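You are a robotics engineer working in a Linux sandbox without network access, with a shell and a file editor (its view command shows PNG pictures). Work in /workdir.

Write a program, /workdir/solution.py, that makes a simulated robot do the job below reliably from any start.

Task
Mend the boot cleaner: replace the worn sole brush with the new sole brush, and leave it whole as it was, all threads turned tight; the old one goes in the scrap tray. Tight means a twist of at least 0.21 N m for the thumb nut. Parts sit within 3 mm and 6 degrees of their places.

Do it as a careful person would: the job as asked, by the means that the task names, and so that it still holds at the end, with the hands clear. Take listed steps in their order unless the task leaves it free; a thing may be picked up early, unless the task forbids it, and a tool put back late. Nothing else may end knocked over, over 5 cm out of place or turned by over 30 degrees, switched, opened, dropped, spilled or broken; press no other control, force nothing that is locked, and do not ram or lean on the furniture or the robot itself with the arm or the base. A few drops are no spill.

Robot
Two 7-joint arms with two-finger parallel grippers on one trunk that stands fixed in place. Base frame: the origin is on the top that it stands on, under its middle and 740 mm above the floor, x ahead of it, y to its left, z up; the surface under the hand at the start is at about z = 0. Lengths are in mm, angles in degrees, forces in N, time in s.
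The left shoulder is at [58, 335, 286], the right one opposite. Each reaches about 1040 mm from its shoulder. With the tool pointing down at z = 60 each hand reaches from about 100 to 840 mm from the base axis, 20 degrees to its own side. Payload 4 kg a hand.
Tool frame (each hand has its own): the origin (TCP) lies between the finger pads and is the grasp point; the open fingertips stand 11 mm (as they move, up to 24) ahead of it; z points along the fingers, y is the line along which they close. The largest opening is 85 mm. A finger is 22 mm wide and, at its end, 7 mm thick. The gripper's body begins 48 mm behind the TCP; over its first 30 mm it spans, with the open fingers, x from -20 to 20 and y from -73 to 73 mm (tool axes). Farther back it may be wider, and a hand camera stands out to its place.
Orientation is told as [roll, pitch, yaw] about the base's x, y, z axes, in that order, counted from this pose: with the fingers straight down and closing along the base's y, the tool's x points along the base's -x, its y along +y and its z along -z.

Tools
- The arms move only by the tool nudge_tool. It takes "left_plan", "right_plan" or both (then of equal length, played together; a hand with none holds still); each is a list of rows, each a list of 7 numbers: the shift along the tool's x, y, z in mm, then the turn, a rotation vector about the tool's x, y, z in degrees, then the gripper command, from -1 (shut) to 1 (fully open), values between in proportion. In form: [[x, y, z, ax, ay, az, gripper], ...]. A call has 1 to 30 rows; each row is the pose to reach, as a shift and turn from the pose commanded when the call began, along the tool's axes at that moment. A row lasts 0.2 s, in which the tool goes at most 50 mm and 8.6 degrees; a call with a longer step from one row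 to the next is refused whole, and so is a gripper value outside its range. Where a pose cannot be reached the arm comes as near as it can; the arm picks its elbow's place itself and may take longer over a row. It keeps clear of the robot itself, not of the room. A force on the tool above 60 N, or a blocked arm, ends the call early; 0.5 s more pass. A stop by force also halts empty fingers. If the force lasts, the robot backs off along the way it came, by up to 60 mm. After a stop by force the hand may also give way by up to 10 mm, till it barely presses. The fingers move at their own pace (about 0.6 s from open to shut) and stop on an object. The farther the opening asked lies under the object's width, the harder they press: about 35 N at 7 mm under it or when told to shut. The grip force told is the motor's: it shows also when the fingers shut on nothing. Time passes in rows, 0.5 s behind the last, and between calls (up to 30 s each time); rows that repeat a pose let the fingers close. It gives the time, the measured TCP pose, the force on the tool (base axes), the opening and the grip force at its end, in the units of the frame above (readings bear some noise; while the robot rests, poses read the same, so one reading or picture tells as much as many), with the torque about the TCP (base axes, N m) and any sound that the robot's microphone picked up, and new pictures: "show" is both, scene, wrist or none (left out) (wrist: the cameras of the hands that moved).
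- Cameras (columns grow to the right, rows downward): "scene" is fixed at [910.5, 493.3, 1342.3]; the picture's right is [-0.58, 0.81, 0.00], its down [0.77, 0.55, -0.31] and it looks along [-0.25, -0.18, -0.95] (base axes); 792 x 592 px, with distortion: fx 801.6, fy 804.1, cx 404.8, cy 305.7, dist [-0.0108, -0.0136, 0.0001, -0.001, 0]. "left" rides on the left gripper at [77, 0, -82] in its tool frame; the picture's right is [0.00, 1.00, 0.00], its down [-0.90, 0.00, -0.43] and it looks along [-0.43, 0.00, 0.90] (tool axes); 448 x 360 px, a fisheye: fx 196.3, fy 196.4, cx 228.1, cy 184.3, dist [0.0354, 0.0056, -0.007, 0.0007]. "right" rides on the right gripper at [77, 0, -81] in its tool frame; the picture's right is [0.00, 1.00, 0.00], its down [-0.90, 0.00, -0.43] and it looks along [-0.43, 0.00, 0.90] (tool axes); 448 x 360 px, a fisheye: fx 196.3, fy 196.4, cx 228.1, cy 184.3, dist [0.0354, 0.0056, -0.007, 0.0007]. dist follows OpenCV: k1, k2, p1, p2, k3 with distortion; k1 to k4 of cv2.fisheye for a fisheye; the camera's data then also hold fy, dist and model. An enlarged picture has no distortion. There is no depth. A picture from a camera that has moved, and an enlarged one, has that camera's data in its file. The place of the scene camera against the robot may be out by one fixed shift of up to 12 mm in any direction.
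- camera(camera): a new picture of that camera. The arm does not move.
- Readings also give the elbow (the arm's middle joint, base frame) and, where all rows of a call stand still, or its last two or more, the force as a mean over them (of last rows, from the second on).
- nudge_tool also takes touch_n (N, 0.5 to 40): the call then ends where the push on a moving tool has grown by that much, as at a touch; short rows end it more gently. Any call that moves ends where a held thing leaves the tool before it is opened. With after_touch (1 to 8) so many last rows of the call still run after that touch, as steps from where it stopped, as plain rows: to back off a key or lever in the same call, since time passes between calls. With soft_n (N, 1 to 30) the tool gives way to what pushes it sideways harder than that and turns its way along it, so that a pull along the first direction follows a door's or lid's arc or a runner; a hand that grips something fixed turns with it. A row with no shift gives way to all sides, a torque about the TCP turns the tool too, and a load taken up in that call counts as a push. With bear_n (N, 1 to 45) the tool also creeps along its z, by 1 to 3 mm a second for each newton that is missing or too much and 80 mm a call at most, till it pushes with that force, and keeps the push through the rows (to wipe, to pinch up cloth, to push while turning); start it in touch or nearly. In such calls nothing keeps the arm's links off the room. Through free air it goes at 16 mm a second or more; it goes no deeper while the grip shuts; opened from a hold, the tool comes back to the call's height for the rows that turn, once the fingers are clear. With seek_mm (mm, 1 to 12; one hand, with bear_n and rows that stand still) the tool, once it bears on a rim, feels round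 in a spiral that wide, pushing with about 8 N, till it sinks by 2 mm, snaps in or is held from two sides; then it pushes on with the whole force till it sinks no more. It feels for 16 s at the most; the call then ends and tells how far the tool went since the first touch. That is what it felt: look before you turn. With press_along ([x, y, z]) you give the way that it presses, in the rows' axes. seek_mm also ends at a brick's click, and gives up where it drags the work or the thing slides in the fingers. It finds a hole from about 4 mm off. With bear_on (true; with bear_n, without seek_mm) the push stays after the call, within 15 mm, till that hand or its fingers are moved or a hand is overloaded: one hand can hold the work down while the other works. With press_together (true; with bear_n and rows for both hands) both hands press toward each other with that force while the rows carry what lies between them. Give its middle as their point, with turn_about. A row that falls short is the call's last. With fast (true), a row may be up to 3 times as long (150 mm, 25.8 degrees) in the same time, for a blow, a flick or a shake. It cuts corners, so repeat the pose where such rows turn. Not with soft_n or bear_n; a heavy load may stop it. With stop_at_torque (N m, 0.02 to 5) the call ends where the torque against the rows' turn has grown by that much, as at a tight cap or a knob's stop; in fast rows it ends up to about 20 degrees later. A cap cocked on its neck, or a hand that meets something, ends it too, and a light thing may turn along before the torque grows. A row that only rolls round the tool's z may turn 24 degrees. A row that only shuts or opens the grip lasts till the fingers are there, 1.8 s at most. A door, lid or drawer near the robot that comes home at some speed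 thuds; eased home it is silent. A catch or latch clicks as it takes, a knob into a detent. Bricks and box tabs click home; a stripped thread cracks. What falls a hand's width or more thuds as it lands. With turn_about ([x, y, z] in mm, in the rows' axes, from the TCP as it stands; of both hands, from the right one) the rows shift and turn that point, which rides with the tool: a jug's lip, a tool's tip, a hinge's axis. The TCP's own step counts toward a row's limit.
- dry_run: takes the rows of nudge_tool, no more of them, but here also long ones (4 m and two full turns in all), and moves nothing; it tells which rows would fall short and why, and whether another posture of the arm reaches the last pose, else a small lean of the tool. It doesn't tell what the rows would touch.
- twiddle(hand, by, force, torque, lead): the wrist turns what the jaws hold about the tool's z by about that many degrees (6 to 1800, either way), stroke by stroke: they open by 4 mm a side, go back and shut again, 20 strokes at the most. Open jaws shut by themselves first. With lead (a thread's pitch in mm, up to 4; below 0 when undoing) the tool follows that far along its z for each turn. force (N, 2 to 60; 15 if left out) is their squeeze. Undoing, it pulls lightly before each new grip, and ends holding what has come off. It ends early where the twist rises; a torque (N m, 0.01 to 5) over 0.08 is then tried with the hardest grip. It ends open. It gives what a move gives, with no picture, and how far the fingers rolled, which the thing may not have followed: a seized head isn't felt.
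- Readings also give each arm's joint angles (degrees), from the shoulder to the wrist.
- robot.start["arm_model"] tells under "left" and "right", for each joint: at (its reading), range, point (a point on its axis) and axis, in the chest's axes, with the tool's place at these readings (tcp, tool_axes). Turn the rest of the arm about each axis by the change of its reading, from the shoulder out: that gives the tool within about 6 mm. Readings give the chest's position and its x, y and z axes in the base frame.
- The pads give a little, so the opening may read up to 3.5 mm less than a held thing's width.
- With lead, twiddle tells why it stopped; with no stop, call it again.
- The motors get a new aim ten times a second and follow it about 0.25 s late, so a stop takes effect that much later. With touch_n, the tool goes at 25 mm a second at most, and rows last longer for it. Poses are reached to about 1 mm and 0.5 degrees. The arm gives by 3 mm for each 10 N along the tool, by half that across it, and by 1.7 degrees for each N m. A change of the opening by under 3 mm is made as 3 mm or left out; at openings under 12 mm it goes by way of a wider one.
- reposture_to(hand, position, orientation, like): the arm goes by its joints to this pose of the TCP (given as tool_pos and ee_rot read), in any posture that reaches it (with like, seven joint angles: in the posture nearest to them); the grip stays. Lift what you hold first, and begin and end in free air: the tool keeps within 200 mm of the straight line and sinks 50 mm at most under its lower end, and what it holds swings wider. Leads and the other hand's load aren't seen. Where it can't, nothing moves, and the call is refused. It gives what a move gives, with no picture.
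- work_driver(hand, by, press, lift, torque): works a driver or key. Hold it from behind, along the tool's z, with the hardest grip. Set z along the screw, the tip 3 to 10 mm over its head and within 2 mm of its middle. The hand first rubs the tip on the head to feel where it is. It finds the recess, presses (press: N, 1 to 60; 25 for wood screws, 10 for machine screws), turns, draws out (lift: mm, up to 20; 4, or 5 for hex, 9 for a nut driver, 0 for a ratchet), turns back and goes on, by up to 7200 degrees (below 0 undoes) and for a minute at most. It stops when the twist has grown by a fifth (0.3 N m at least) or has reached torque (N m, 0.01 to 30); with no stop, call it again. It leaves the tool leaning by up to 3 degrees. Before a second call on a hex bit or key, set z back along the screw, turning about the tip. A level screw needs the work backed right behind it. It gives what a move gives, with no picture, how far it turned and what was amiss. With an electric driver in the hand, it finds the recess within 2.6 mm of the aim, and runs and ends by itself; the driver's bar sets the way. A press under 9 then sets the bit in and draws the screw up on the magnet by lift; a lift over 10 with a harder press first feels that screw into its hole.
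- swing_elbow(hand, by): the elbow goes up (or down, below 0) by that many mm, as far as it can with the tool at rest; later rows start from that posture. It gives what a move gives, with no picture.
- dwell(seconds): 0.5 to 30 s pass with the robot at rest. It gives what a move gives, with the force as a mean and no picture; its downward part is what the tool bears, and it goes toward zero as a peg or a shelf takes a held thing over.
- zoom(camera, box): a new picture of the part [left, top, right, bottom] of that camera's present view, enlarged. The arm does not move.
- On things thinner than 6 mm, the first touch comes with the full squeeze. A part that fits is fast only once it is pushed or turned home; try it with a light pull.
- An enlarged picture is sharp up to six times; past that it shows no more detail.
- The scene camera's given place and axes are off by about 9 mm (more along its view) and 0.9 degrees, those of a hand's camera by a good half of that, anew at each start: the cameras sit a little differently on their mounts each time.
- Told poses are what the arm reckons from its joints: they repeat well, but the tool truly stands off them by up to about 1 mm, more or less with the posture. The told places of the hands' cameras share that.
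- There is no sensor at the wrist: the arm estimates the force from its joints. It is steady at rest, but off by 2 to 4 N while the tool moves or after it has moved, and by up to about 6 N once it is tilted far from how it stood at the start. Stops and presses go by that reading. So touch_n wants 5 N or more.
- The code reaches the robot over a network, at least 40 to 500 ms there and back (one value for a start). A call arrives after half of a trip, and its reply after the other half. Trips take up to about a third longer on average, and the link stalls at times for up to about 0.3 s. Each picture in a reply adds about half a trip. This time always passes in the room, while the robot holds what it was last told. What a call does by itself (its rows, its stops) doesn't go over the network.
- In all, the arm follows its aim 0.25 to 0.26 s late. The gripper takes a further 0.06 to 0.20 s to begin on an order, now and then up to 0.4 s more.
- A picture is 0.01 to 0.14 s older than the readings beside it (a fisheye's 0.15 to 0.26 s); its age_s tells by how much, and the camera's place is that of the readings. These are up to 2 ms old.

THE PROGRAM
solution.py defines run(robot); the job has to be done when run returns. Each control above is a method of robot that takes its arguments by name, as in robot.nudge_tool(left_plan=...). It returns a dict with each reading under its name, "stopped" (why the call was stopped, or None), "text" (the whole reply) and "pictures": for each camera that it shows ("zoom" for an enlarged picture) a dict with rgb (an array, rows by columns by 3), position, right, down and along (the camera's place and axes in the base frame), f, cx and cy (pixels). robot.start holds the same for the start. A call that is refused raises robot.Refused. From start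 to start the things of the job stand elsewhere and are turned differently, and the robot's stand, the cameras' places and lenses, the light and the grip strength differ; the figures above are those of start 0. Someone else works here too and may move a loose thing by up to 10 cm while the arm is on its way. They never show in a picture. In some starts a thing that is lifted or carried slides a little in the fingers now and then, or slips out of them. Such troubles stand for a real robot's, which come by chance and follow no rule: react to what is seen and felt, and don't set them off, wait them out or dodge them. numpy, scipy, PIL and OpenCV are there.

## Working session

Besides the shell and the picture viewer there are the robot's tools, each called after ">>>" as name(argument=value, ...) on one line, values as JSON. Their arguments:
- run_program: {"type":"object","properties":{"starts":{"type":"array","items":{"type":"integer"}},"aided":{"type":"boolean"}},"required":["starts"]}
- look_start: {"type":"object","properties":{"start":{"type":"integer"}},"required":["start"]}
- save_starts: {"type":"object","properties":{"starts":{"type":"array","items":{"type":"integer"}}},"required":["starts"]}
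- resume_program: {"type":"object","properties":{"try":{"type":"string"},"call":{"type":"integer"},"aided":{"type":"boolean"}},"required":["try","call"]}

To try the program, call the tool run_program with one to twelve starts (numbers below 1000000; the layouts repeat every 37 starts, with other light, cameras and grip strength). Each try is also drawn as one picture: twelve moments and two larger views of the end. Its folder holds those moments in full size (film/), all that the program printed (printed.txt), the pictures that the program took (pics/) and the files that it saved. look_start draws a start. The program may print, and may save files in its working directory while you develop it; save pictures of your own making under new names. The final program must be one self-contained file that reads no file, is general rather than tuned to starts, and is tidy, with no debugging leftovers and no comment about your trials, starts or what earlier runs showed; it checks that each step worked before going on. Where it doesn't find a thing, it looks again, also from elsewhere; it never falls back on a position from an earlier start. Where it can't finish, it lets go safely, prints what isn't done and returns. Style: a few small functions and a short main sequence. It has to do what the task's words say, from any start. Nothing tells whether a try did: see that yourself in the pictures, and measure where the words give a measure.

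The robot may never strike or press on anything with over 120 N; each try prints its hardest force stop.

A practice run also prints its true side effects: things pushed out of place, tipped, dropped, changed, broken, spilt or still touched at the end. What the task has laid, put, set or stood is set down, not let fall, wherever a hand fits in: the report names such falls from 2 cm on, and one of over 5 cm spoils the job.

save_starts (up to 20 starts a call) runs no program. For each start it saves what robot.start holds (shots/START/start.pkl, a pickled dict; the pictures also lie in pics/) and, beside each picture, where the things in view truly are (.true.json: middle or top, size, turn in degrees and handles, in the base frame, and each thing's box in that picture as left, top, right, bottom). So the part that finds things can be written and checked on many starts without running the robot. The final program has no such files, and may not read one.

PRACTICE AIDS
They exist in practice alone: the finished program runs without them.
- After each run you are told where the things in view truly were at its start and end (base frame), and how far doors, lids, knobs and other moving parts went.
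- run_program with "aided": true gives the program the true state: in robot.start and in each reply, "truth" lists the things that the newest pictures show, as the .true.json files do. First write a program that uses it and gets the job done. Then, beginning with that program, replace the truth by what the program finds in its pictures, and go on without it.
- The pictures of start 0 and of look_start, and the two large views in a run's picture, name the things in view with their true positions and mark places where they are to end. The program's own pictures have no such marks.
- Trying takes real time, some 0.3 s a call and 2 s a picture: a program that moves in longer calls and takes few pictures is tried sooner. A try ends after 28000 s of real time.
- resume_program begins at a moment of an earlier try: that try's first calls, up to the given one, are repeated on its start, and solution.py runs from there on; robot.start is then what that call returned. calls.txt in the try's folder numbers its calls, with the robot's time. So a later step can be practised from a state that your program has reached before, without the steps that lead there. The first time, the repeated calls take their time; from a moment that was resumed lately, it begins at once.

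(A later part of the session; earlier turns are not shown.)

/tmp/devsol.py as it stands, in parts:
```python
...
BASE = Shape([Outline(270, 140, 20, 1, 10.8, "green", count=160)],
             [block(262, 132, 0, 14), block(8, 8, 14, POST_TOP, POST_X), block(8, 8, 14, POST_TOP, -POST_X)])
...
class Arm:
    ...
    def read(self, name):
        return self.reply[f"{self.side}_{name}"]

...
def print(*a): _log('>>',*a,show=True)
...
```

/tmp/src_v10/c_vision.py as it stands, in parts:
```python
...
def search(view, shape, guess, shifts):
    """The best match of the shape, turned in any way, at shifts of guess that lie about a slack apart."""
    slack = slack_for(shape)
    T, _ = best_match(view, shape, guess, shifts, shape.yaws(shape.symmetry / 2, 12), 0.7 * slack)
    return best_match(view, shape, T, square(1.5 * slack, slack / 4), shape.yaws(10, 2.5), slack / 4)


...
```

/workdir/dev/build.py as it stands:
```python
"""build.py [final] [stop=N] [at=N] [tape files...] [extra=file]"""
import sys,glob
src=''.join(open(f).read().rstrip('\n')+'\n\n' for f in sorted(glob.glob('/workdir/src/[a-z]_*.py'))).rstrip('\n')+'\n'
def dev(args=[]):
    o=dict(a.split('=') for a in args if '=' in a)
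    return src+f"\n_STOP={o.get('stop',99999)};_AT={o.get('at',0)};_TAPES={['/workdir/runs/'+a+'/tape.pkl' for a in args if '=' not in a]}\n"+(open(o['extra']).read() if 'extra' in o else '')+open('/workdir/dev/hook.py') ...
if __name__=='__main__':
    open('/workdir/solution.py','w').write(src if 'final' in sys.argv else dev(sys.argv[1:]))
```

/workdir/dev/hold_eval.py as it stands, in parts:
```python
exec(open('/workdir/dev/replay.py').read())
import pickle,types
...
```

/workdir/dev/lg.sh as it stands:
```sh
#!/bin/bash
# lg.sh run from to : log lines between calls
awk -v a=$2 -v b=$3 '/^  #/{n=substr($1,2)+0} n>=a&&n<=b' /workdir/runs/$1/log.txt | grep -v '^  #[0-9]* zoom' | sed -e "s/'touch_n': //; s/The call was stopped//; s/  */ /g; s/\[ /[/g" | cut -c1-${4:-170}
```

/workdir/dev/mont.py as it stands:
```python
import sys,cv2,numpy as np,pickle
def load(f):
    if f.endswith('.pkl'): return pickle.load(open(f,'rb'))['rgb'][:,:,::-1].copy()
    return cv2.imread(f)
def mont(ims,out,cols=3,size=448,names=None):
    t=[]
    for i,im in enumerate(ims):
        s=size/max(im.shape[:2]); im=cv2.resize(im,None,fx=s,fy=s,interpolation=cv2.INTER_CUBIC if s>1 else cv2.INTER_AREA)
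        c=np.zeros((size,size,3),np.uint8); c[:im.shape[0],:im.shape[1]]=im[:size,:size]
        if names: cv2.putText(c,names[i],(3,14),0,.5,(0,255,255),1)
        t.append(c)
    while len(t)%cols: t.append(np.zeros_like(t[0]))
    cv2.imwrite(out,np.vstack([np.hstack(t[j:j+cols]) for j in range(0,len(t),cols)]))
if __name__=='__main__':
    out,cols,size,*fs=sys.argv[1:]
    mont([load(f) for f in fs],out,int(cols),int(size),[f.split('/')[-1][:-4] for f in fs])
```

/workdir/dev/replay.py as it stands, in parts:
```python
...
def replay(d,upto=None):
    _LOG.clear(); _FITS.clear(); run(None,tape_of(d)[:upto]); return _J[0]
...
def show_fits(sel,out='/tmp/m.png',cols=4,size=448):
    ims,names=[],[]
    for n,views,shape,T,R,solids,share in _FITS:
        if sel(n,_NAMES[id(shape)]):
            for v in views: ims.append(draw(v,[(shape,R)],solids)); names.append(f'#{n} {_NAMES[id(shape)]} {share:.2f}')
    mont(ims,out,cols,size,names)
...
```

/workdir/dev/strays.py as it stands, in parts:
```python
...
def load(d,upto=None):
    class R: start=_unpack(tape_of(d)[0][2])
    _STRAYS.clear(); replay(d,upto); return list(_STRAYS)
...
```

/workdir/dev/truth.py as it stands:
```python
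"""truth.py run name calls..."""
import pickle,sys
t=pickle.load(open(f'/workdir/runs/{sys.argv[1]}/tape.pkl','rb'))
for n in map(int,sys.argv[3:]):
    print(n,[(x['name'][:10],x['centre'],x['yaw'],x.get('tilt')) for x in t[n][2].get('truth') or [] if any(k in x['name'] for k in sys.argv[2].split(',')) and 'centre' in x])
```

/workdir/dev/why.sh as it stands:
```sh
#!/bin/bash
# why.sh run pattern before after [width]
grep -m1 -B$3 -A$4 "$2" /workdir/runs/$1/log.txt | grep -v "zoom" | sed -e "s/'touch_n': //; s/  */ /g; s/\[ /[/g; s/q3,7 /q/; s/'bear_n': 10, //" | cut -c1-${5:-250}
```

```bash
cd /workdir; cat > dev/bias2.py <<'E'
import sys,glob,re,collections,numpy as np,pickle
np.set_printoptions(precision=2,suppress=True)
S=collections.defaultdict(list)
num=lambda s:np.array([float(v) for v in s.split()])
for a in sys.argv[1:]:
  for d in sorted(glob.glob(f'/workdir/runs/{a}*')):
    try: t=pickle.load(open(d+'/tape.pkl','rb'))
    except Exception: continue
    hand=None; n0=0
    for l in open(d+'/log.txt'):
        m=re.search(r' p\[(.*?)\] r\[(.*?)\]',l)
        if m: hand=np.r_[num(m[1]),num(m[2])[2]]
        m=re.search(r'fit#(\d+) BASE \[(.*?)\] share',l)
        if m:
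            T=num(m[2]); tr=[x for x in t[int(m[1])][2].get('truth') or [] if 'base' in x['name']]
            if not tr: continue
            e=T[:2]-tr[0]['centre'][:2]
            c,s=np.cos(np.radians(hand[3])),np.sin(np.radians(hand[3])); R=np.array([[c,s],[-s,c]])
            rel=R@(hand[:2]-T[:2]); al=abs(np.cos(np.radians(hand[3]-T[3])))
            key=('along' if al>.95 else 'oblique',int(round(rel[0]/50)*50),int(round(hand[2]/30)*30))
            S[key].append(R@e)
for k in sorted(S):
    v=np.array(S[k])
    if len(v)>5: print(k,len(v),v.mean(0),v.std(0))
E
python3 dev/bias2.py 039 038 036; sed -n 1,212p src/c_vision.py
```

```text
('along', -100, 180) 164 [1.45 0.23] [0.78 1.22]
('along', -100, 210) 45 [1.33 0.55] [0.5 1.3]
('along', -100, 240) 13 [1.45 0.52] [0.55 1.26]
('along', 0, 180) 242 [0.13 0.06] [0.87 0.8 ]
('along', 0, 210) 44 [-0.38  0.14] [3.6  3.08]
('along', 50, 180) 9 [-0.49  0.23] [0.92 0.83]
('along', 50, 210) 13 [0.89 1.84] [3.14 5.46]
('along', 100, 180) 51 [-0.84 -0.8 ] [1.   1.44]
('along', 100, 210) 17 [-1.87 -1.81] [2.27 1.84]
('oblique', -100, 180) 11 [0.5  1.02] [0.71 1.33]
('oblique', -100, 210) 37 [0.51 0.75] [0.79 1.35]
('oblique', -100, 240) 11 [0.41 1.04] [0.78 1.31]
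('oblique', -50, 180) 7 [-0.87  0.46] [0.7  0.82]
('oblique', -50, 210) 24 [-0.56  0.49] [0.7  1.12]
('oblique', -50, 240) 7 [-0.85  0.21] [0.72 0.75]
('oblique', 0, 180) 6 [-0.25 -0.38] [0.8 0.6]
('oblique', 0, 210) 232 [0.03 0.2 ] [4.44 4.52]
('oblique', 0, 240) 33 [0.31 0.81] [4.87 3.58]
('oblique', 0, 300) 21 [ 1.04 -1.5 ] [5.29 3.86]
('oblique', 0, 330) 14 [-1.35 -0.51] [4.41 3.42]
('oblique', 50, 210) 94 [ 0.85 -0.  ] [2.85 3.24]
('oblique', 100, 180) 10 [-0.8  -0.43] [0.92 0.79]
('oblique', 100, 210) 47 [-2.03 -0.32] [3.16 1.44]
('oblique', 100, 240) 9 [-0.31 -0.4 ] [0.92 0.95]

# ---------------------------------------------------------------- vision

CUES = {"green": [-0.5, 1, -0.5], "warm": [0.5, 0, -0.5], "red": [0.5, -0.5, 0], "dark": [-0.17] * 3}
FULL_CONTRAST = 0.12


class View:
    """A picture and the pose of its camera, corrected by the error of the camera's mount."""

    def __init__(self, picture, mount=np.eye(4)):
        self.lens = picture
        self.told = pose(*picture["position"])
        axes = np.c_[picture["right"], picture["down"], picture["along"]]
        self.told[:3, :3] = Rotation.from_matrix(axes).as_matrix()
        self.pose, self.solids = self.told @ mount, []
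        self.colours = np.log(cv2.GaussianBlur(picture["rgb"].astype(np.float32), (0, 0), 0.7) + 25)

    def project(self, points):
        x, y, z = np.moveaxis(apply(inv(self.pose), points), -1, 0)
        model, k = self.lens.get("model"), self.lens.get("dist")
        if model == "fisheye":
            r = np.hypot(x, y) + 1e-9
            t = np.arctan2(r, z)
            scale = np.where(t < 1.1, t * np.polyval([*k[::-1], 1], t * t), 9) / r
        else:
            scale = 1 / np.maximum(z, 1e-3)
            if model == "radial":
                scale = scale * np.polyval([k[1], k[0], 1], np.minimum((x * x + y * y) * scale ** 2, 2))
        f, fy = self.lens["f"], self.lens.get("fy", self.lens["f"])
        return np.stack([self.lens["cx"] + f * x * scale, self.lens["cy"] + fy * y * scale], -1)

    def sample(self, pixels):
        """Log colours at pixels; NaN outside the picture."""
        flat = np.clip(pixels, -9, 9999).astype(np.float32).reshape(-1, pixels.shape[-2], 2)
        parts = [cv2.remap(self.colours, flat[i:i + 30000], None, cv2.INTER_LINEAR, borderValue=(np.nan,) * 3)
                 for i in range(0, len(flat), 30000)]
        return np.concatenate(parts).reshape(*pixels.shape[:-1], 3)


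def contrast(inside, outside, cue):
    change = np.nan_to_num(inside - outside)
    if cue == "any":
        return 0.5 * norm(change, axis=-1)
    return change @ np.float32(CUES[cue])


def hidden(eye, points, solids):
    """Which points lie behind one of the solids, each a (pose, block) pair."""
    behind = np.zeros(points.shape[:-1], bool)
    for T, box in solids:
        start, ray = apply(inv(T), eye), (points - eye) @ T[:3, :3]
        cuts = [(corner - start) / np.where(np.abs(ray) < 1e-9, 1e-9, ray) for corner in box]
        enter, leave = np.minimum(*cuts).max(-1), np.maximum(*cuts).min(-1)
        behind |= (enter < leave) & (leave > 0) & ((1 - enter) * norm(ray, axis=-1) > 3)
    return behind


def best_match(view, shape, guess, shifts, turns, slack):
    """Tries the shape at shifts (base frame) and turns (own frame) of guess; gives the best pose and its score."""
    best, best_score = guess, -1.0
    outlines = [o for o in shape.outlines if np.ptp(o.points[:, 0]) > 3 * slack]
    shifts = np.pad(shifts, [(0, 0), (0, 3 - shifts.shape[1])])
    for turn in turns:
        T = guess @ turn
        eyes = apply(inv(T), view.pose[:3, 3] - shifts)
        scores = []
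        for outline in outlines:
            some = slice(None, None, 2 if slack < 2.5 else 4)
            rim = apply(T, outline.silhouette(eyes)[:, some]) + shifts[:, None]
            out = slack * outline.normals[some] @ T[:3, :3].T
            gain = contrast(view.sample(view.project(rim - out)), view.sample(view.project(rim + out)), outline.cue)
            scores.append(np.tanh(gain / FULL_CONTRAST))
        score = np.concatenate(scores, axis=1).mean(1)
        if score.max() > best_score:
            best, best_score = pose(*shifts[score.argmax()]) @ T, score.max()
    return best, best_score


def search(view, shape, guess, shifts):
    """The best match of the shape, turned in any way, at shifts of guess that lie about a slack apart."""
    slack = slack_for(shape)
    T, _ = best_match(view, shape, guess, shifts, shape.yaws(shape.symmetry / 2, 12), 0.7 * slack)
    return best_match(view, shape, T, square(1.5 * slack, slack / 4), shape.yaws(10, 2.5), slack / 4)


def slack_for(shape):
    return np.clip(shape.length / 8, 5, 14)


def find_edges(view, shape, T, reach, solids):
    """Seeks the picture's edge within reach mm of each visible point of the shape's outlines.

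    Gives rows of the point (part frame), its edge's pixel and normal, the mm per pixel there and
    whether it lies on an end; and how many points were in sight on the sides and on the ends.
    """
    eye, found, in_sight = view.pose[:3, 3], [], 0
    solids = solids + view.solids + [(T, box) for box in shape.blocks]
    for outline in shape.outlines:
        local = outline.silhouette(apply(inv(T), eye))
        rim, out = apply(T, local), outline.normals @ T[:3, :3].T
        pixel = view.project(rim)
        along = view.project(rim + 0.1 * np.cross(out, T[:3, 2])) - pixel
        along /= norm(along, axis=1, keepdims=True) + 1e-12
        across = along[:, ::-1] * [1, -1]
        across *= np.sign(((view.project(rim + 0.1 * out) - pixel) * across).sum(1))[:, None]
        grain = ((rim - eye) @ view.pose[:3, 2]) / view.lens["f"]
        half = max(2.5, reach / max(np.median(grain), 0.05))
        offsets = span(half + 1.5, 0.5)
        lines = pixel[:, None] + offsets[:, None] * across[:, None]
        profile = np.mean([view.sample(lines + k * along[:, None]) for k in (-1.5, 0, 1.5)], axis=0)
        gain = contrast(profile[:, :-4], profile[:, 4:], outline.cue)
        offsets = offsets[2:-2]
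        peaks = (gain[:, 1:-1] >= gain[:, :-2]) & (gain[:, 1:-1] > gain[:, 2:])
        i = 1 + (peaks * gain[:, 1:-1] * np.exp(-0.5 * (offsets[1:-1] / half) ** 2)).argmax(1)
        a, b, c = (gain[np.arange(len(i)), i + k] for k in (-1, 0, 1))
        offset = offsets[i] + 0.25 * (c - a) / np.maximum(2 * b - a - c, 1e-6)
        seen = np.isfinite(profile).all((1, 2)) & ~hidden(eye, rim, solids)
        good = seen & (b > FULL_CONTRAST / 4) & (b >= a) & (b >= c)
        on_end = np.abs(outline.normals[:, 0]) > 0.7
        in_sight += np.bincount(on_end[seen], minlength=2)
        found.append(np.c_[local, pixel + offset[:, None] * across, across, grain, on_end][good])
    return np.concatenate(found), in_sight


def misfit(view, T, edges):
    """How many pixels each edge lies off the outline."""
    return ((view.project(apply(T, edges[:, :3])) - edges[:, 3:5]) * edges[:, 5:7]).sum(1)


FLAT = np.array([30, 30, 0, 0, 0, 20])
LEVEL = np.array([30, 30, 10, 0, 0, 20])
HELD = np.array([30, 30, 10, 0, 10, 20])
FREE = np.array([30, 30, 10, 10, 10, 20])


def refine(views, shape, T, freedom, solids, reaches=(3, 1.5, 0.8)):
    """Fits the outlines to the views' edges; gives the pose and the lesser share of sides or ends that match."""
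    freedom = freedom * [1, 1, 1, 1, 1, not shape.round]
    for reach in reaches:
        edges, in_sight = zip(*(find_edges(view, shape, T, reach, solids) for view in views))
        if sum(map(len, edges)) < 15:
            return T, 0.0

        def errors(d):
            return np.concatenate([misfit(v, T @ step(d * freedom), e) for v, e in zip(views, edges)] + [d])
        fit = least_squares(errors, np.zeros(6), loss="cauchy", f_scale=max(0.7, reach), max_nfev=25)
        T = T @ step(fit.x * freedom)
    (grain, on_end), in_sight = np.concatenate(edges)[:, 7:].T, sum(in_sight)
    close = np.bincount(on_end > 0, np.abs(fit.fun[:-6]) < np.maximum(1.0, 0.6 / grain), minlength=2)
    return T, (close / np.maximum(in_sight, [10, 20])).min()


def calibrate(views, T, solids):
    """Fits the mount's error and the base's pose to views of the base from several hand poses."""
    mount, spread = inv(views[0].told) @ views[0].pose, np.array([5, 5, 5, 1, 1, 1])

    def place(x):
        for view in views:
            view.pose = view.told @ mount @ step(x[:6] * spread)
        return T @ step(x[6:] * FLAT)
    own = [refine([v], BASE, best_match(v, BASE, T, square(24, 3), BASE.yaws(4, 2), 3)[0], FREE, solids)[0]
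           for v in views]
    edges = [find_edges(view, BASE, fitted, 1, solids)[0] for view, fitted in zip(views, own)]

    def errors(x):
        base = place(x)
        return np.concatenate([misfit(v, base, e) * e[:, 7] for v, e in zip(views, edges)] + [x])
    x = least_squares(errors, np.zeros(12), loss="soft_l1", f_scale=0.5).x
    return mount @ step(x[:6] * spread), place(x), np.median(np.abs(errors(x)))


def stain(view, points, solids):
    """Which of a raster of points are in sight, and which of these show the yellow of wood or brass."""
    red, green, blue = np.moveaxis(view.sample(view.project(points)), -1, 0)
    yellow = np.minimum(red, green) - blue
    seen = np.isfinite(yellow) & ~hidden(view.pose[:3, 3], points, solids + view.solids)
    return seen, seen & (yellow > np.percentile(np.r_[yellow[seen], 0], 25) + 0.18) & (yellow > red - green - 0.04)


def climb(score, place, start):
    """The best of the poses place(x) near x = start, and its score."""
    options = {"initial_simplex": start + 10 * np.eye(len(start) + 1, len(start)), "xatol": 0.5, "fatol": 0.005}
    fit = minimize(lambda x: -score(place(x)), start, method="Nelder-Mead", options=options)
    return place(fit.x), -fit.fun


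def resting_pose(views, shape, place, solids):
    """The way of resting near the place whose silhouette best covers the yellow in the views, and its overlap."""
    grain, middle = shape.length / 36, pose(*shape.corners.mean(0))
    side = span(2.4 * shape.length, grain)
    points = (grid(side, side, [0]) + place).reshape(len(side), -1, 3)
    seen, yellow = map(np.array, zip(*(stain(view, points, solids) for view in views)))
    dab = cv2.getStructuringElement(cv2.MORPH_ELLIPSE, (9, 9))[None]
    yellow = seen & ndimage.binary_opening(ndimage.binary_closing(yellow, dab), dab)

    def lay(tilt, spin, x):
        T = pose(*place[:2] + x[:2], 0, 2 * x[2], tilt) @ pose(yaw=spin) @ inv(middle)
        return raised(T, place[2] - apply(T, np.concatenate(PIECES[shape]))[:, 2].min())

    def overlap(T):
        cover = np.zeros(seen.shape, np.uint8)
        for (view, layer), piece in product(zip(views, cover), PIECES[shape]):
            eye, rays = view.pose[:3, 3] - place, apply(T, piece) - view.pose[:3, 3]
            cells = ((eye - rays * eye[2] / rays[:, 2:])[:, 1::-1] - side[0]) / grain
            cv2.fillConvexPoly(layer, cv2.convexHull(np.int32(16 * cells).copy()), 1, shift=4)
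        doubt = 1 + 0.15 * np.count_nonzero(cover & ~seen)
        return np.count_nonzero(cover & yellow) / (np.count_nonzero(cover & seen | yellow) + doubt)
    starts = product(RESTS[shape], grid([0], [0], range(0, 180, 20)))
    flat = max((climb(overlap, partial(lay, *rest), start) for rest, start in starts), key=lambda fit: fit[1])
    propped = climb(overlap, lambda d: flat[0] @ middle @ step(d) @ inv(middle), np.zeros(6))
    return propped if propped[1] > flat[1] + 0.03 else flat
```

```bash
cd /workdir; bash dev/why.sh 039_start39 "did not come down" 22 3 190 | grep -v "fit#.*SIDE"; python3 dev/truth.py 039_start39 "base,keeper" 262 270 281
```

```text
 hold change [4.2 -1.2 -3.8 -0. -0. -0.2] now [-2.8 -0.8 -63.4 179.9 0. 0. ]
 #264 r 4 t641.6 p[455.2 12.7 192.5] r[0.1 -0.4 -150.3] F[-0.1 1.6 1.6] Tz-0.01 o50.0/33.0 q-2,-12 
 #265 r 4 t642.9 p[454.5 13.1 192.3] r[0.1 -0.4 -150.3] F[-1.5 0.8 1. ] Tz-0.15 o50.0/32.6 q-2,-12 
 #266 r 4 t644.3 p[454.9 12.9 192.2] r[0.1 -0.4 -149.8] F[-0.5 0. 1. ] Tz-0.09 o50.0/32.8 q-2,-12 
 #267 r 4 t645.6 p[454.6 12.6 191.5] r[0.1 -0.5 -150.3] F[1.1 0.6 0.9] Tz-0.07 o50.0/33.1 q-2,-12 
 #268 r 4 t647.0 p[455.3 13.6 192.2] r[0.1 -0.4 -150.3] F[0.3 0.5 0.6] Tz-0.08 o50.0/33.0 q-2,-12 
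 #269 r 2 {6.0} t648.1 p[455.2 13.4 188.8] r[0.1 -0.5 -150.3] F[1.4 0.1 1.1] Tz-0.13 o50.0/33.0 q-2,-12 ['STOP1 touch']
 #270 r 2 {'seek_mm': 4} t659.1 p[457.8 14.4 108.8] r[-0.7 1.1 -150.3] F[-1.7 -0.5 -0.7] Tz-0.05 o50.0/32.4 q-2,-12 ['the right: [2.4, 0.9, -80.3]']
 #271 r 1 {6.0} t659.8 p[457.7 14.2 103.7] r[-0.7 1.1 -150.3] F[0.9 0.1 1.6] Tz-0.1 o50.0/32.5 q-2,-12 
 #272 r 12 {6.0} t661.9 p[457.7 14.7 99.6] r[-0.6 0.9 -150.3] F[-0.2 0.2 1.9] Tz-0.09 o50.0/32.5 q-2,-12 ['STOP8 touch']
 #273 r 21 t666.7 p[457.9 15.4 99.3] r[-0.1 -0.2 -149.9] F[-1.2 -2.6 4.3] Tz-0.11 o50.0/32.5 q-2,-12 
 #274 r 13 t669.8 p[457.9 15.4 99.3] r[0. -0.1 -149.9] F[-0.7 -3.9 6.3] Tz-0.08 o50.0/32.8 q-2,-12 
 #275 r 7 {6.0} t671.1 p[457.9 15.4 99.3] r[0. -0.2 -149.9] F[-0.1 -1.3 1.3] Tz-0.07 o50.0/32.9 q-2,-12 ['STOP4 touch']
 #276 r 21 t675.9 p[458.7 14.3 100.8] r[-0.1 -0.3 -149.9] F[-4.5 -0.9 0. ] Tz-0.03 o50.0/32.7 q-2,-12 
 #277 r 11 t678.6 p[458. 15.6 99.4] r[0. -0.2 -149.9] F[-2.4 -0.3 0.5] Tz-0.01 o50.0/32.5 q-2,-12 
 #278 r 7 {6.0} t680.0 p[458. 15.6 99.4] r[0. -0.2 -149.9] F[-1. -0.1 -0.2] Tz-0.04 o50.0/32.4 q-2,-12 ['STOP4 touch']
 #279 r 21 t684.8 p[458.4 14.2 100.6] r[0. -0.3 -149.9] F[-4.3 0.6 2.1] Tz0.01 o50.0/32.6 q-2,-12 
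 #280 r 11 t687.5 p[457.8 15.6 99.9] r[0. -0.2 -149.9] F[-0.1 -1.9 0.4] Tz-0.02 o50.0/32.8 q-2,-12 
 #281 r 7 {6.0} t688.9 p[457.8 15.6 99.4] r[0. -0.2 -149.9] F[0.5 -1.9 0.9] Tz-0.01 o50.0/32.8 q-2,-12 ['STOP4 touch']
 lowered side brush off [-4.2 -0.8 2.4 0. -0.2 0.2]
 #282 r 3 {15} t693.4 p[458.4 16.2 198.3] r[0. -0.2 -149.9] F[1.3 0.1 -0.2] Tz-0.06 o50.0/32.5 q-3,-12 
>> the side brush did not come down on its place; trying again
move side brush base
place side brush
 #283 r 14 t697.0 p[332.8 -32.5 95.5] r[0.2 -0.3 -134.8] F[0.2 0.9 0.8] Tz-0.06 o50.0/33.2 q-7,-8 
262 [('boot clean', [544.0, 64.0, 62.0], -150.0, 0), ('keeper fra', [544.0, 64.0, 42.0], -150.0, 0)]
270 [('boot clean', [544.0, 64.0, 62.0], -150.0, 0), ('keeper fra', [544.0, 64.0, 42.0], -150.0, 0)]
281 [('boot clean', [544.0, 64.0, 62.0], -150.0, 0), ('keeper fra', [544.0, 64.0, 42.0], -150.0, 0)]
```

```bash
cd /workdir; grep -n "^>>" runs/039_start88/log.txt | head -5; bash dev/why.sh 039_start88 "did not get where" 12 62 200
```

```text
192:>> the side brush slipped from the fingers; trying again
302:>> the right arm did not get where it was sent; trying again
319:>> the new sole brush has moved out of the right hand's reach; trying again
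337:>> the new sole brush had to be brought to a handier place; trying again
390:>> the new sole brush did not come down on its place; trying again
 fit#202 TRAY [398.6 -297.1 0. -1.9 0. 0. ] share 1.00
move new sole brush base
locate new sole brush
 #203 r 16 t616.7 p[765.5 -239.8 120.6] r[-0.1 0.2 -173. ] F[0.5 -1. -0.5] Tz0.0 o67.9/0.1 q10,2 
 fit#204 NEW_BRUSH [913.8 -219.1 0. 87. 0. 0. ] share 0.89
fetch new sole brush
 #205 r 18 t622.8 p[908.4 -218.8 86.5] r[25.6 4.6 -92. ] F[-0.1 0.3 0.6] Tz0.03 o73.9/0.2 q2,80 
 #206 r 2 {6.0} t625.7 p[908.4 -219.1 36.6] r[25.6 4.6 -92. ] F[0.8 -0.6 1.1] Tz-0.09 o73.9/0.1 q1,80 
 #207 r 1 t627.8 p[911.7 -218.7 51.4] r[26.6 4.6 -91.9] F[0.8 -1.4 11.6] Tz-0.04 o42.0/43.3 q1,80 
 #208 r 15 t631.6 p[752.3 -157.9 82.9] r[24.5 4.8 -74. ] F[2.4 -0.2 0. ] Tz-0.04 o41.3/39.7 q-7,96 
>> the right arm did not get where it was sent; trying again
recover new sole brush
 #209 r 21 {6.0} t636.8 p[752.8 -157.4 52.9] r[24.5 4.7 -74. ] F[2.7 0.6 1.2] Tz0.0 o41.3/39.6 q-7,96 
 #210 r 21 {6.0} t638.6 p[752.6 -157.6 53. ] r[24.6 4.7 -74. ] F[2.8 0.5 1.3] Tz0.02 o41.3/39.5 q-7,96 ['STOP5 touch']
 #211 r 1 t640.1 p[752.6 -157.6 52.9] r[24.6 4.7 -74. ] F[3.1 0.4 0.6] Tz0.04 o67.9/0.0 q-7,96 
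 #212 r 1 {15} t642.1 p[751.7 -157.6 83.2] r[24.6 4.7 -74. ] F[2.3 0.2 -0.5] Tz-0.14 o67.9/0.1 q-8,95 
move new sole brush base
locate base
 #213 r 21 t647.2 p[528.3 -101.6 180.1] r[-0.2 0.2 160.6] F[-0.2 -1.9 0.7] Tz-0.13 o67.9/0.1 q34,-28 
 #214 r 4 t648.9 p[528.3 -101.4 180.2] r[-0.2 0.1 160.8] F[0.2 -1.9 1. ] Tz-0.07 o67.9/0.2 q33,-28 
 fit#215 BASE [542.6 -107.6 0. -19.2 0. 0. ] share 0.98
pick new sole brush
locate new sole brush
 #216 r 14 t653.4 p[737.9 -144.9 155.5] r[-0.4 0. 105. ] F[-1. -1.3 -1.1] Tz-0.01 o73.9/0.0 q39,-83 
 fit#217 NEW_BRUSH [762.2 -152.4 0. 103.7 0. 0. ] share 1.00
>> the new sole brush has moved out of the right hand's reach; trying again
 #218 r 1 t655.3 p[737.9 -145. 155.5] r[-0.4 0. 105. ] F[-1. -1.3 -1. ] Tz0.0 o67.9/0.1 q39,-83 
 #219 r 1 {15} t657.4 p[738.1 -145.9 184.4] r[-0.4 0. 104.9] F[-0.4 -0.8 -0.5] Tz-0.06 o67.9/0.1 q38,-86 
move new sole brush base
locate new sole brush
 #220 r 18 t661.9 p[750. -155.6 119.7] r[0.1 0. -166.1] F[-0.7 0.2 -1.1] Tz-0.1 o67.9/0.1 q32,5 
 fit#221 NEW_BRUSH [762.8 -152.3 0. 103.8 0. 0. ] share 0.99
fetch new sole brush
 #222 r 18 t668.0 p[762.4 -151.9 72. ] r[2.2 0.1 -76.3] F[-0.3 -1.4 -0.7] Tz-0.04 o73.9/0.0 q23,95 
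 #223 r 2 {6.0} t670.9 p[762.5 -152. 24.4] r[2.1 0.1 -76.3] F[-2.4 0.8 1.2] Tz-0.1 o73.9/0.1 q22,96 
 #224 r 1 t672.6 p[762.9 -151.7 25.7] r[2.2 0.1 -76.3] F[-1.6 1.3 3.2] Tz-0.17 o51.1/43.8 q23,96 
 #225 r 21 t677.9 p[644.9 -358.6 140.3] r[2.4 0.2 -179.9] F[-0.5 -0.5 0.4] Tz-0.06 o50.9/44.0 q42,23 
 #226 r 6 t680.0 p[645.2 -358.9 38.7] r[1.9 0.1 -179.8] F[-1.1 -0.1 -0.6] Tz0.05 o49.9/43.6 q39,26 
 #227 r swing_elbow {'by': 200} t682.0 p[645.1 -359. 38.9] r[1.9 0.3 -179.9] F[-0.3 0.3 -2.1] Tz0.04 o49.9/43.8 q18,13 ['right hand out of reach, approached as far as the arm can: row 1']
 #228 r 21 {6.0} t685.2 p[645.2 -358.5 27.4] r[1.7 -0.2 -179.9] F[0.3 0.2 -0.8] Tz-0.06 o49.9/43.7 q17,13 ['STOP12 touch']
 #229 r 1 t686.5 p[645.2 -358.4 27.3] r[2.1 0.4 -179.9] F[0. 0.4 -0.3] Tz-0.03 o67.9/0.2 q18,13 
 #230 r 1 {15} t688.5 p[645.5 -359. 57.4] r[2.1 0.4 -179.9] F[-0.7 -1.1 -0.7] Tz-0.07 o67.9/0.1 q18,12 
>> the new sole brush had to be brought to a handier place; trying again
 #231 r 1 t689.8 p[645.5 -358.9 57.1] r[2.1 0.4 -179.9] F[-0.8 -1. -0.8] Tz-0.07 o67.9/0.1 q18,12 
 #232 r 1 {15} t691.8 p[645. -358.6 87.4] r[2.1 0.4 -179.9] F[-0.5 -0.9 -1. ] Tz-0.05 o67.9/0.0 q18,12 
recover new sole brush
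move new sole brush base
locate base
 #233 r 14 t695.6 p[528.3 -101.7 179.2] r[-0.1 0.2 160.7] F[-0.2 0. 0.4] Tz-0.09 o67.9/0.0 q25,-32 
 fit#234 BASE [542.7 -107.6 0. -19.1 0. 0. ] share 0.98
pick new sole brush
locate new sole brush
 #235 r 13 t700.1 p[629.7 -359.2 155.3] r[0.2 0.2 -179.9] F[0.8 0.5 0. ] Tz-0.05 o73.9/0.0 q20,13 
 fit#236 NEW_BRUSH [642.1 -358.9 0. 1. 0. 0. ] share 0.11
 #237 r 9 t703.5 p[585.2 -357.1 269.4] r[0.1 0.4 177.1] F[-0.4 -1.3 -0.1] Tz0.12 o73.9/0.0 q21,9 
 #238 camera {'camera': 'right'}
 #239 r 9 t706.9 p[550.2 -359.2 154.6] r[0.1 0.1 179.9] F[-0.4 -0.8 0.7] Tz0.13 o73.9/0.1 q19,14 
 fit#240 NEW_BRUSH [563.3 -358.2 0. -1.6 0. 0. ] share 0.71
 #241 r 9 t710.2 p[549.8 -357.8 71.8] r[0.1 0.2 178.7] F[0.1 -0.7 -0.7] Tz0.0 o73.9/0.0 q18,16 
 #242 r 2 {6.0} t712.9 p[549.5 -357.6 24.9] r[0.1 0.1 178.2] F[0.4 -0.3 0.5] Tz-0.02 o73.9/0.1 q16,17 
 #243 r 1 t714.5 p[549.6 -357.4 25.3] r[0.1 0.1 178.2] F[0.2 -0.1 0.8] Tz0.0 o49.7/44.3 q16,17 
 fit#244 NEW_BRUSH [562.9 -358.4 1.5 -1.8 0. 0. ] share 0.80
 fit#244 NEW_BRUSH [562.9 -358.4 1.5 -1.8 0. 0. ] share 0.83
 fit#244 NEW_BRUSH [562.1 -358.4 20.9 -1.8 14.4 -0. ] share 1.00
 hold change [-4.7 0.1 23.3 -0. -14.4 -0.3] now [-13. 0.2 -4.6 179.7 14.4 -0. ]
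 #245 r 4 {12} t717.1 p[548.2 -357.2 32.3] r[0.1 0.1 178.2] F[-0.3 -0.9 -1.5] Tz-0.17 o49.7/44.2 q16,17 
```

```bash
cd /workdir; bash dev/lg.sh 039_start88 245 277 180; python3 dev/truth.py 039_start88 "new,tray" 221 236 240 244 249 266 272 | cut -c1-300
```

```text
 #245 r 4 {12} t717.1 p[548.2 -357.2 32.3] r[0.1 0.1 178.2] F[-0.3 -0.9 -1.5] Tz-0.17 o49.7/44.2 q3,7 16,17 
 #246 r 1 {12} t718.3 p[548.8 -357.4 39.7] r[0.1 0.1 178.3] F[0.1 0. -1.1] Tz-0.15 o49.7/43.5 q3,7 16,16 
place new sole brush base
 #247 r 21 t723.4 p[530.1 -102.5 163.1] r[0.1 0.1 161.4] F[-0.6 -0.8 -1.4] Tz-0.13 o49.7/43.6 q3,7 23,-32 
 #248 r 3 t724.9 p[530.1 -102.5 163.3] r[0.1 0.1 161.4] F[-0.6 -0.8 -1.6] Tz-0.12 o49.7/43.9 q3,7 23,-32 
 fit#249 NEW_BRUSH [542.1 -107.4 160.3 -18.8 14.4 0.1] share 1.00
 fit#249 NEW_BRUSH [540.1 -109.6 150.9 -18.9 0. 0. ] share 0.37
 fit#249 NEW_BRUSH [542.2 -107.4 160.7 -18.8 14.7 0.1] share 1.00
 hold change [-0. -0.2 1.1 -0.1 0. 0.3] now [-13. -0.1 -3.5 -179.9 14.4 0.1]
 #250 r 8 t728.3 p[529.7 -103.1 128.3] r[0. 14.6 160.9] F[0.4 -1.1 0. ] Tz-0.02 o49.7/44.0 q3,7 30,-40 
 #251 r 4 t729.9 p[530.5 -102.4 128.6] r[-0.1 14.5 160.8] F[-0.5 -0.5 -0.5] Tz-0.05 o49.7/43.1 q3,7 30,-40 
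 #252 r 4 t731.5 p[530.6 -102.9 128.3] r[0. 14.5 161.3] F[0. -0.1 -1.3] Tz-0.04 o49.7/43.9 q3,7 30,-40 
 #253 r 4 t733.2 p[530.7 -102.5 127.9] r[0. 14.4 161.3] F[-0.3 -0.7 -1.1] Tz0.05 o49.7/43.8 q3,7 30,-40 
 #254 r 4 t734.9 p[529.9 -102.6 128.3] r[0. 14.4 160.8] F[0.3 -1.2 -1.9] Tz-0.02 o49.7/43.1 q3,7 30,-40 
 #255 r 3 {6.0} t739.8 p[530.4 -102.9 37.3] r[0. 14.4 160.8] F[0.3 -0.1 2.1] Tz0.01 o49.7/43.8 q3,7 25,-39 ['STOP3 touch']
 #256 r 2 {'bear_n': 10, 'seek_mm': 4} t757.4 p[527.5 -99.4 37.2] r[0. 14.5 160.8] F[-2.7 -2.3 8.3] Tz0.08 o49.7/44.0 q3,7 25,-40 ['the right: [-4.0, 2.9, 0.0]']
 #257 r 1 {6.0} t758.7 p[527. -99.4 37.2] r[0. 14.4 160.8] F[-1.5 -0.1 0.7] Tz0.05 o49.7/43.1 q3,7 25,-40 ['STOP1 touch']
 #258 r 2 {'bear_n': 10, 'seek_mm': 4} t776.2 p[533.2 -97.8 37.3] r[0.2 14.8 165. ] F[-1. 3.5 6.5] Tz-0.08 o49.7/43.4 q3,7 23,-37 ['the right: [6.0, 1.5, 0.1]']
 #259 r 1 {6.0} t777.5 p[532.8 -99.1 37.6] r[0.5 14.8 165.2] F[-1.4 0.9 1.5] Tz-0.14 o49.7/43.9 q3,7 23,-37 ['STOP1 touch']
 #260 r 2 {'bear_n': 10, 'seek_mm': 4} t794.8 p[528.6 -99.6 37.5] r[0.3 14.8 164.1] F[-0.8 -4.3 10.5] Tz-0.02 o49.7/43.6 q3,7 24,-38 ['the right: [-4.8, 0.2, -0.2]']
 #261 r 1 {6.0} t796.3 p[527.7 -98.1 37.6] r[0.5 14.9 164.3] F[0.3 -0.5 1.7] Tz-0.1 o49.7/44.2 q3,7 24,-38 ['STOP1 touch']
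 #262 r 2 {'bear_n': 10, 'seek_mm': 4} t813.8 p[532.7 -100.6 37.9] r[1.1 14.5 168.3] F[-0.1 2.1 5.5] Tz-0.13 o49.7/44.1 q3,7 22,-34 ['the right: [5.5, -3.5, 0.3]']
 #263 r 1 {6.0} t815.1 p[531.5 -102. 37.9] r[1.3 14.5 168.6] F[-1.4 -0.6 0.6] Tz0.05 o49.7/43.7 q3,7 22,-34 ['STOP1 touch']
 lowered new sole brush off [-7.1 -1.2 23. -0.7 0.2 7.5]
 #264 r 3 {15} t819.9 p[531.8 -102.1 134.9] r[1.8 14.6 168.7] F[-0.8 -0.5 -0.4] Tz-0.21 o49.7/43.7 q3,7 26,-36 
>> the new sole brush did not come down on its place; trying again
move new sole brush base
place new sole brush
 #265 r 21 t825.6 p[548.9 -360.7 42.6] r[0.9 -0.2 178.3] F[-0.1 0.6 -0.1] Tz-0.03 o49.7/44.0 q3,7 14,13 
 #266 r 2 t826.8 p[548.7 -360.6 43. ] r[0.9 -0.2 178.3] F[-0.1 0.6 -0.4] Tz-0.03 o49.7/43.7 q3,7 14,13 
 fit#267 NEW_BRUSH [561.3 -362. 37.9 -1.8 14.4 0. ] share 1.00
 fit#267 NEW_BRUSH [559. -357.7 35.4 -1.7 0. 0. ] share 0.43
 fit#267 NEW_BRUSH [561.3 -362. 38.9 -1.8 14.9 0. ] share 0.56
 hold change [0.1 0.8 -1.7 0.1 -0. -0.2] now [-12.9 0.7 -5.2 179.8 14.4 0. ]
 #268 r 3 t829.2 p[550.5 -356.3 42.8] r[0.8 14.5 178.8] F[0.2 -0.5 -0.3] Tz-0.09 o49.7/43.3 q3,7 13,27 
 #269 r 1 {6.0} t830.9 p[550.8 -356.3 35.5] r[0.9 14.2 178.9] F[0.5 -0.9 1. ] Tz-0.09 o49.7/43.7 q3,7 12,27 ['STOP1 touch']
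 #270 r 1 {6.0} t832.3 p[550.6 -356.2 35.4] r[0.9 14.2 178.9] F[0.4 -0.9 1.8] Tz-0.05 o49.7/43.4 q3,7 12,27 ['STOP1 touch']
 lowered new sole brush off [-9.3 -0.4 32.5 0.8 -0.2 0.2]
 #271 r 1 {15} t833.9 p[550.9 -356.6 55.8] r[0.9 14.3 178.9] F[0. 0.1 -0.2] Tz-0.25 o49.7/43.8 q3,7 14,26 
>> the new sole brush did not come down on its place; trying again
move new sole brush base
place new sole brush
 #272 r 8 t837.0 p[550.8 -356.3 40.5] r[0.9 -0.1 178.8] F[-1. -0.9 -0.5] Tz0.02 o49.7/44.1 q3,7 16,14 
 fit#273 NEW_BRUSH [562.9 -357.5 34.1 -1.6 14.4 -0. ] share 1.00
 fit#273 NEW_BRUSH [561.2 -353.9 28.9 -1.5 0. 0. ] share 0.40
 fit#273 NEW_BRUSH [563.1 -357.5 35.4 -1.6 15.3 -0. ] share 1.00
 hold change [0.2 -0.2 -1.3 0. -0. -0.1] now [-12.7 0.6 -6.5 179.7 14.4 -0. ]
 #274 r 3 t839.4 p[549.4 -357.2 41.6] r[0.9 14.4 179. ] F[-0.3 0.2 -0.4] Tz-0.07 o49.7/43.9 q3,7 13,28 
 #275 r 1 {6.0} t840.9 p[549.6 -356.9 35.5] r[0.9 14.3 179. ] F[-0.8 0.4 1. ] Tz-0.1 o49.7/44.0 q3,7 12,28 ['STOP1 touch']
 #276 r 1 {6.0} t842.4 p[549.9 -356.7 35.6] r[0.9 14.3 179. ] F[0. 0.7 0.7] Tz-0.06 o49.7/43.5 q3,7 12,28 ['STOP1 touch']
 lowered new sole brush off [-8.5 -0.1 31.6 0.8 -0.1 0.2]
 #277 r 1 {15} t844.0 p[549.6 -356.9 55.5] r[0.9 14.4 179. ] F[0.1 1.2 -0.1] Tz-0.2 o49.7/44.0 q3,7 15,27 
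>> the new sole brush did not come down on its place; trying again
move new sole brush base
place new sole brush
221 [('new sole b', [763.0, -151.0, 20.0], 104.0, 0), ('scrap tray', [399.0, -296.0, 15.0], -1.0, 0)]
236 [('new sole b', [566.0, -358.0, 37.0], -1.0, 12), ('scrap tray', [399.0, -296.0, 15.0], -2.0, 0)]
240 [('new sole b', [566.0, -358.0, 37.0], -1.0, 12), ('scrap tray', [399.0, -296.0, 15.0], -2.0, 0)]
244 [('new sole b', [566.0, -358.0, 37.0], -1.0, 12), ('scrap tray', [399.0, -296.0, 15.0], -1.0, 0)]
249 [('new sole b', [546.0, -108.0, 175.0], -18.0, 12), ('scrap tray', [399.0, -296.0, 15.0], -2.0, 0)]
266 [('new sole b', [566.0, -361.0, 55.0], -2.0, 13), ('scrap tray', [399.0, -296.0, 15.0], -2.0, 0)]
272 [('new sole b', [568.0, -357.0, 52.0], -1.0, 14), ('scrap tray', [399.0, -296.0, 15.0], -1.0, 0)]
```

```bash
cd /workdir; cat > /tmp/q.py <<'E'
exec(open('/workdir/dev/replay.py').read())
import io,contextlib
with contextlib.redirect_stdout(io.StringIO()):
    try: replay('039_start88',275)
    except BaseException as e: print(e)
show_fits(lambda n,s: n>=236 and s=='NEW_BRUSH', cols=5,size=380)
E
python3 /tmp/q.py 2>&1 | tail -3
```

```text
(no output)
```

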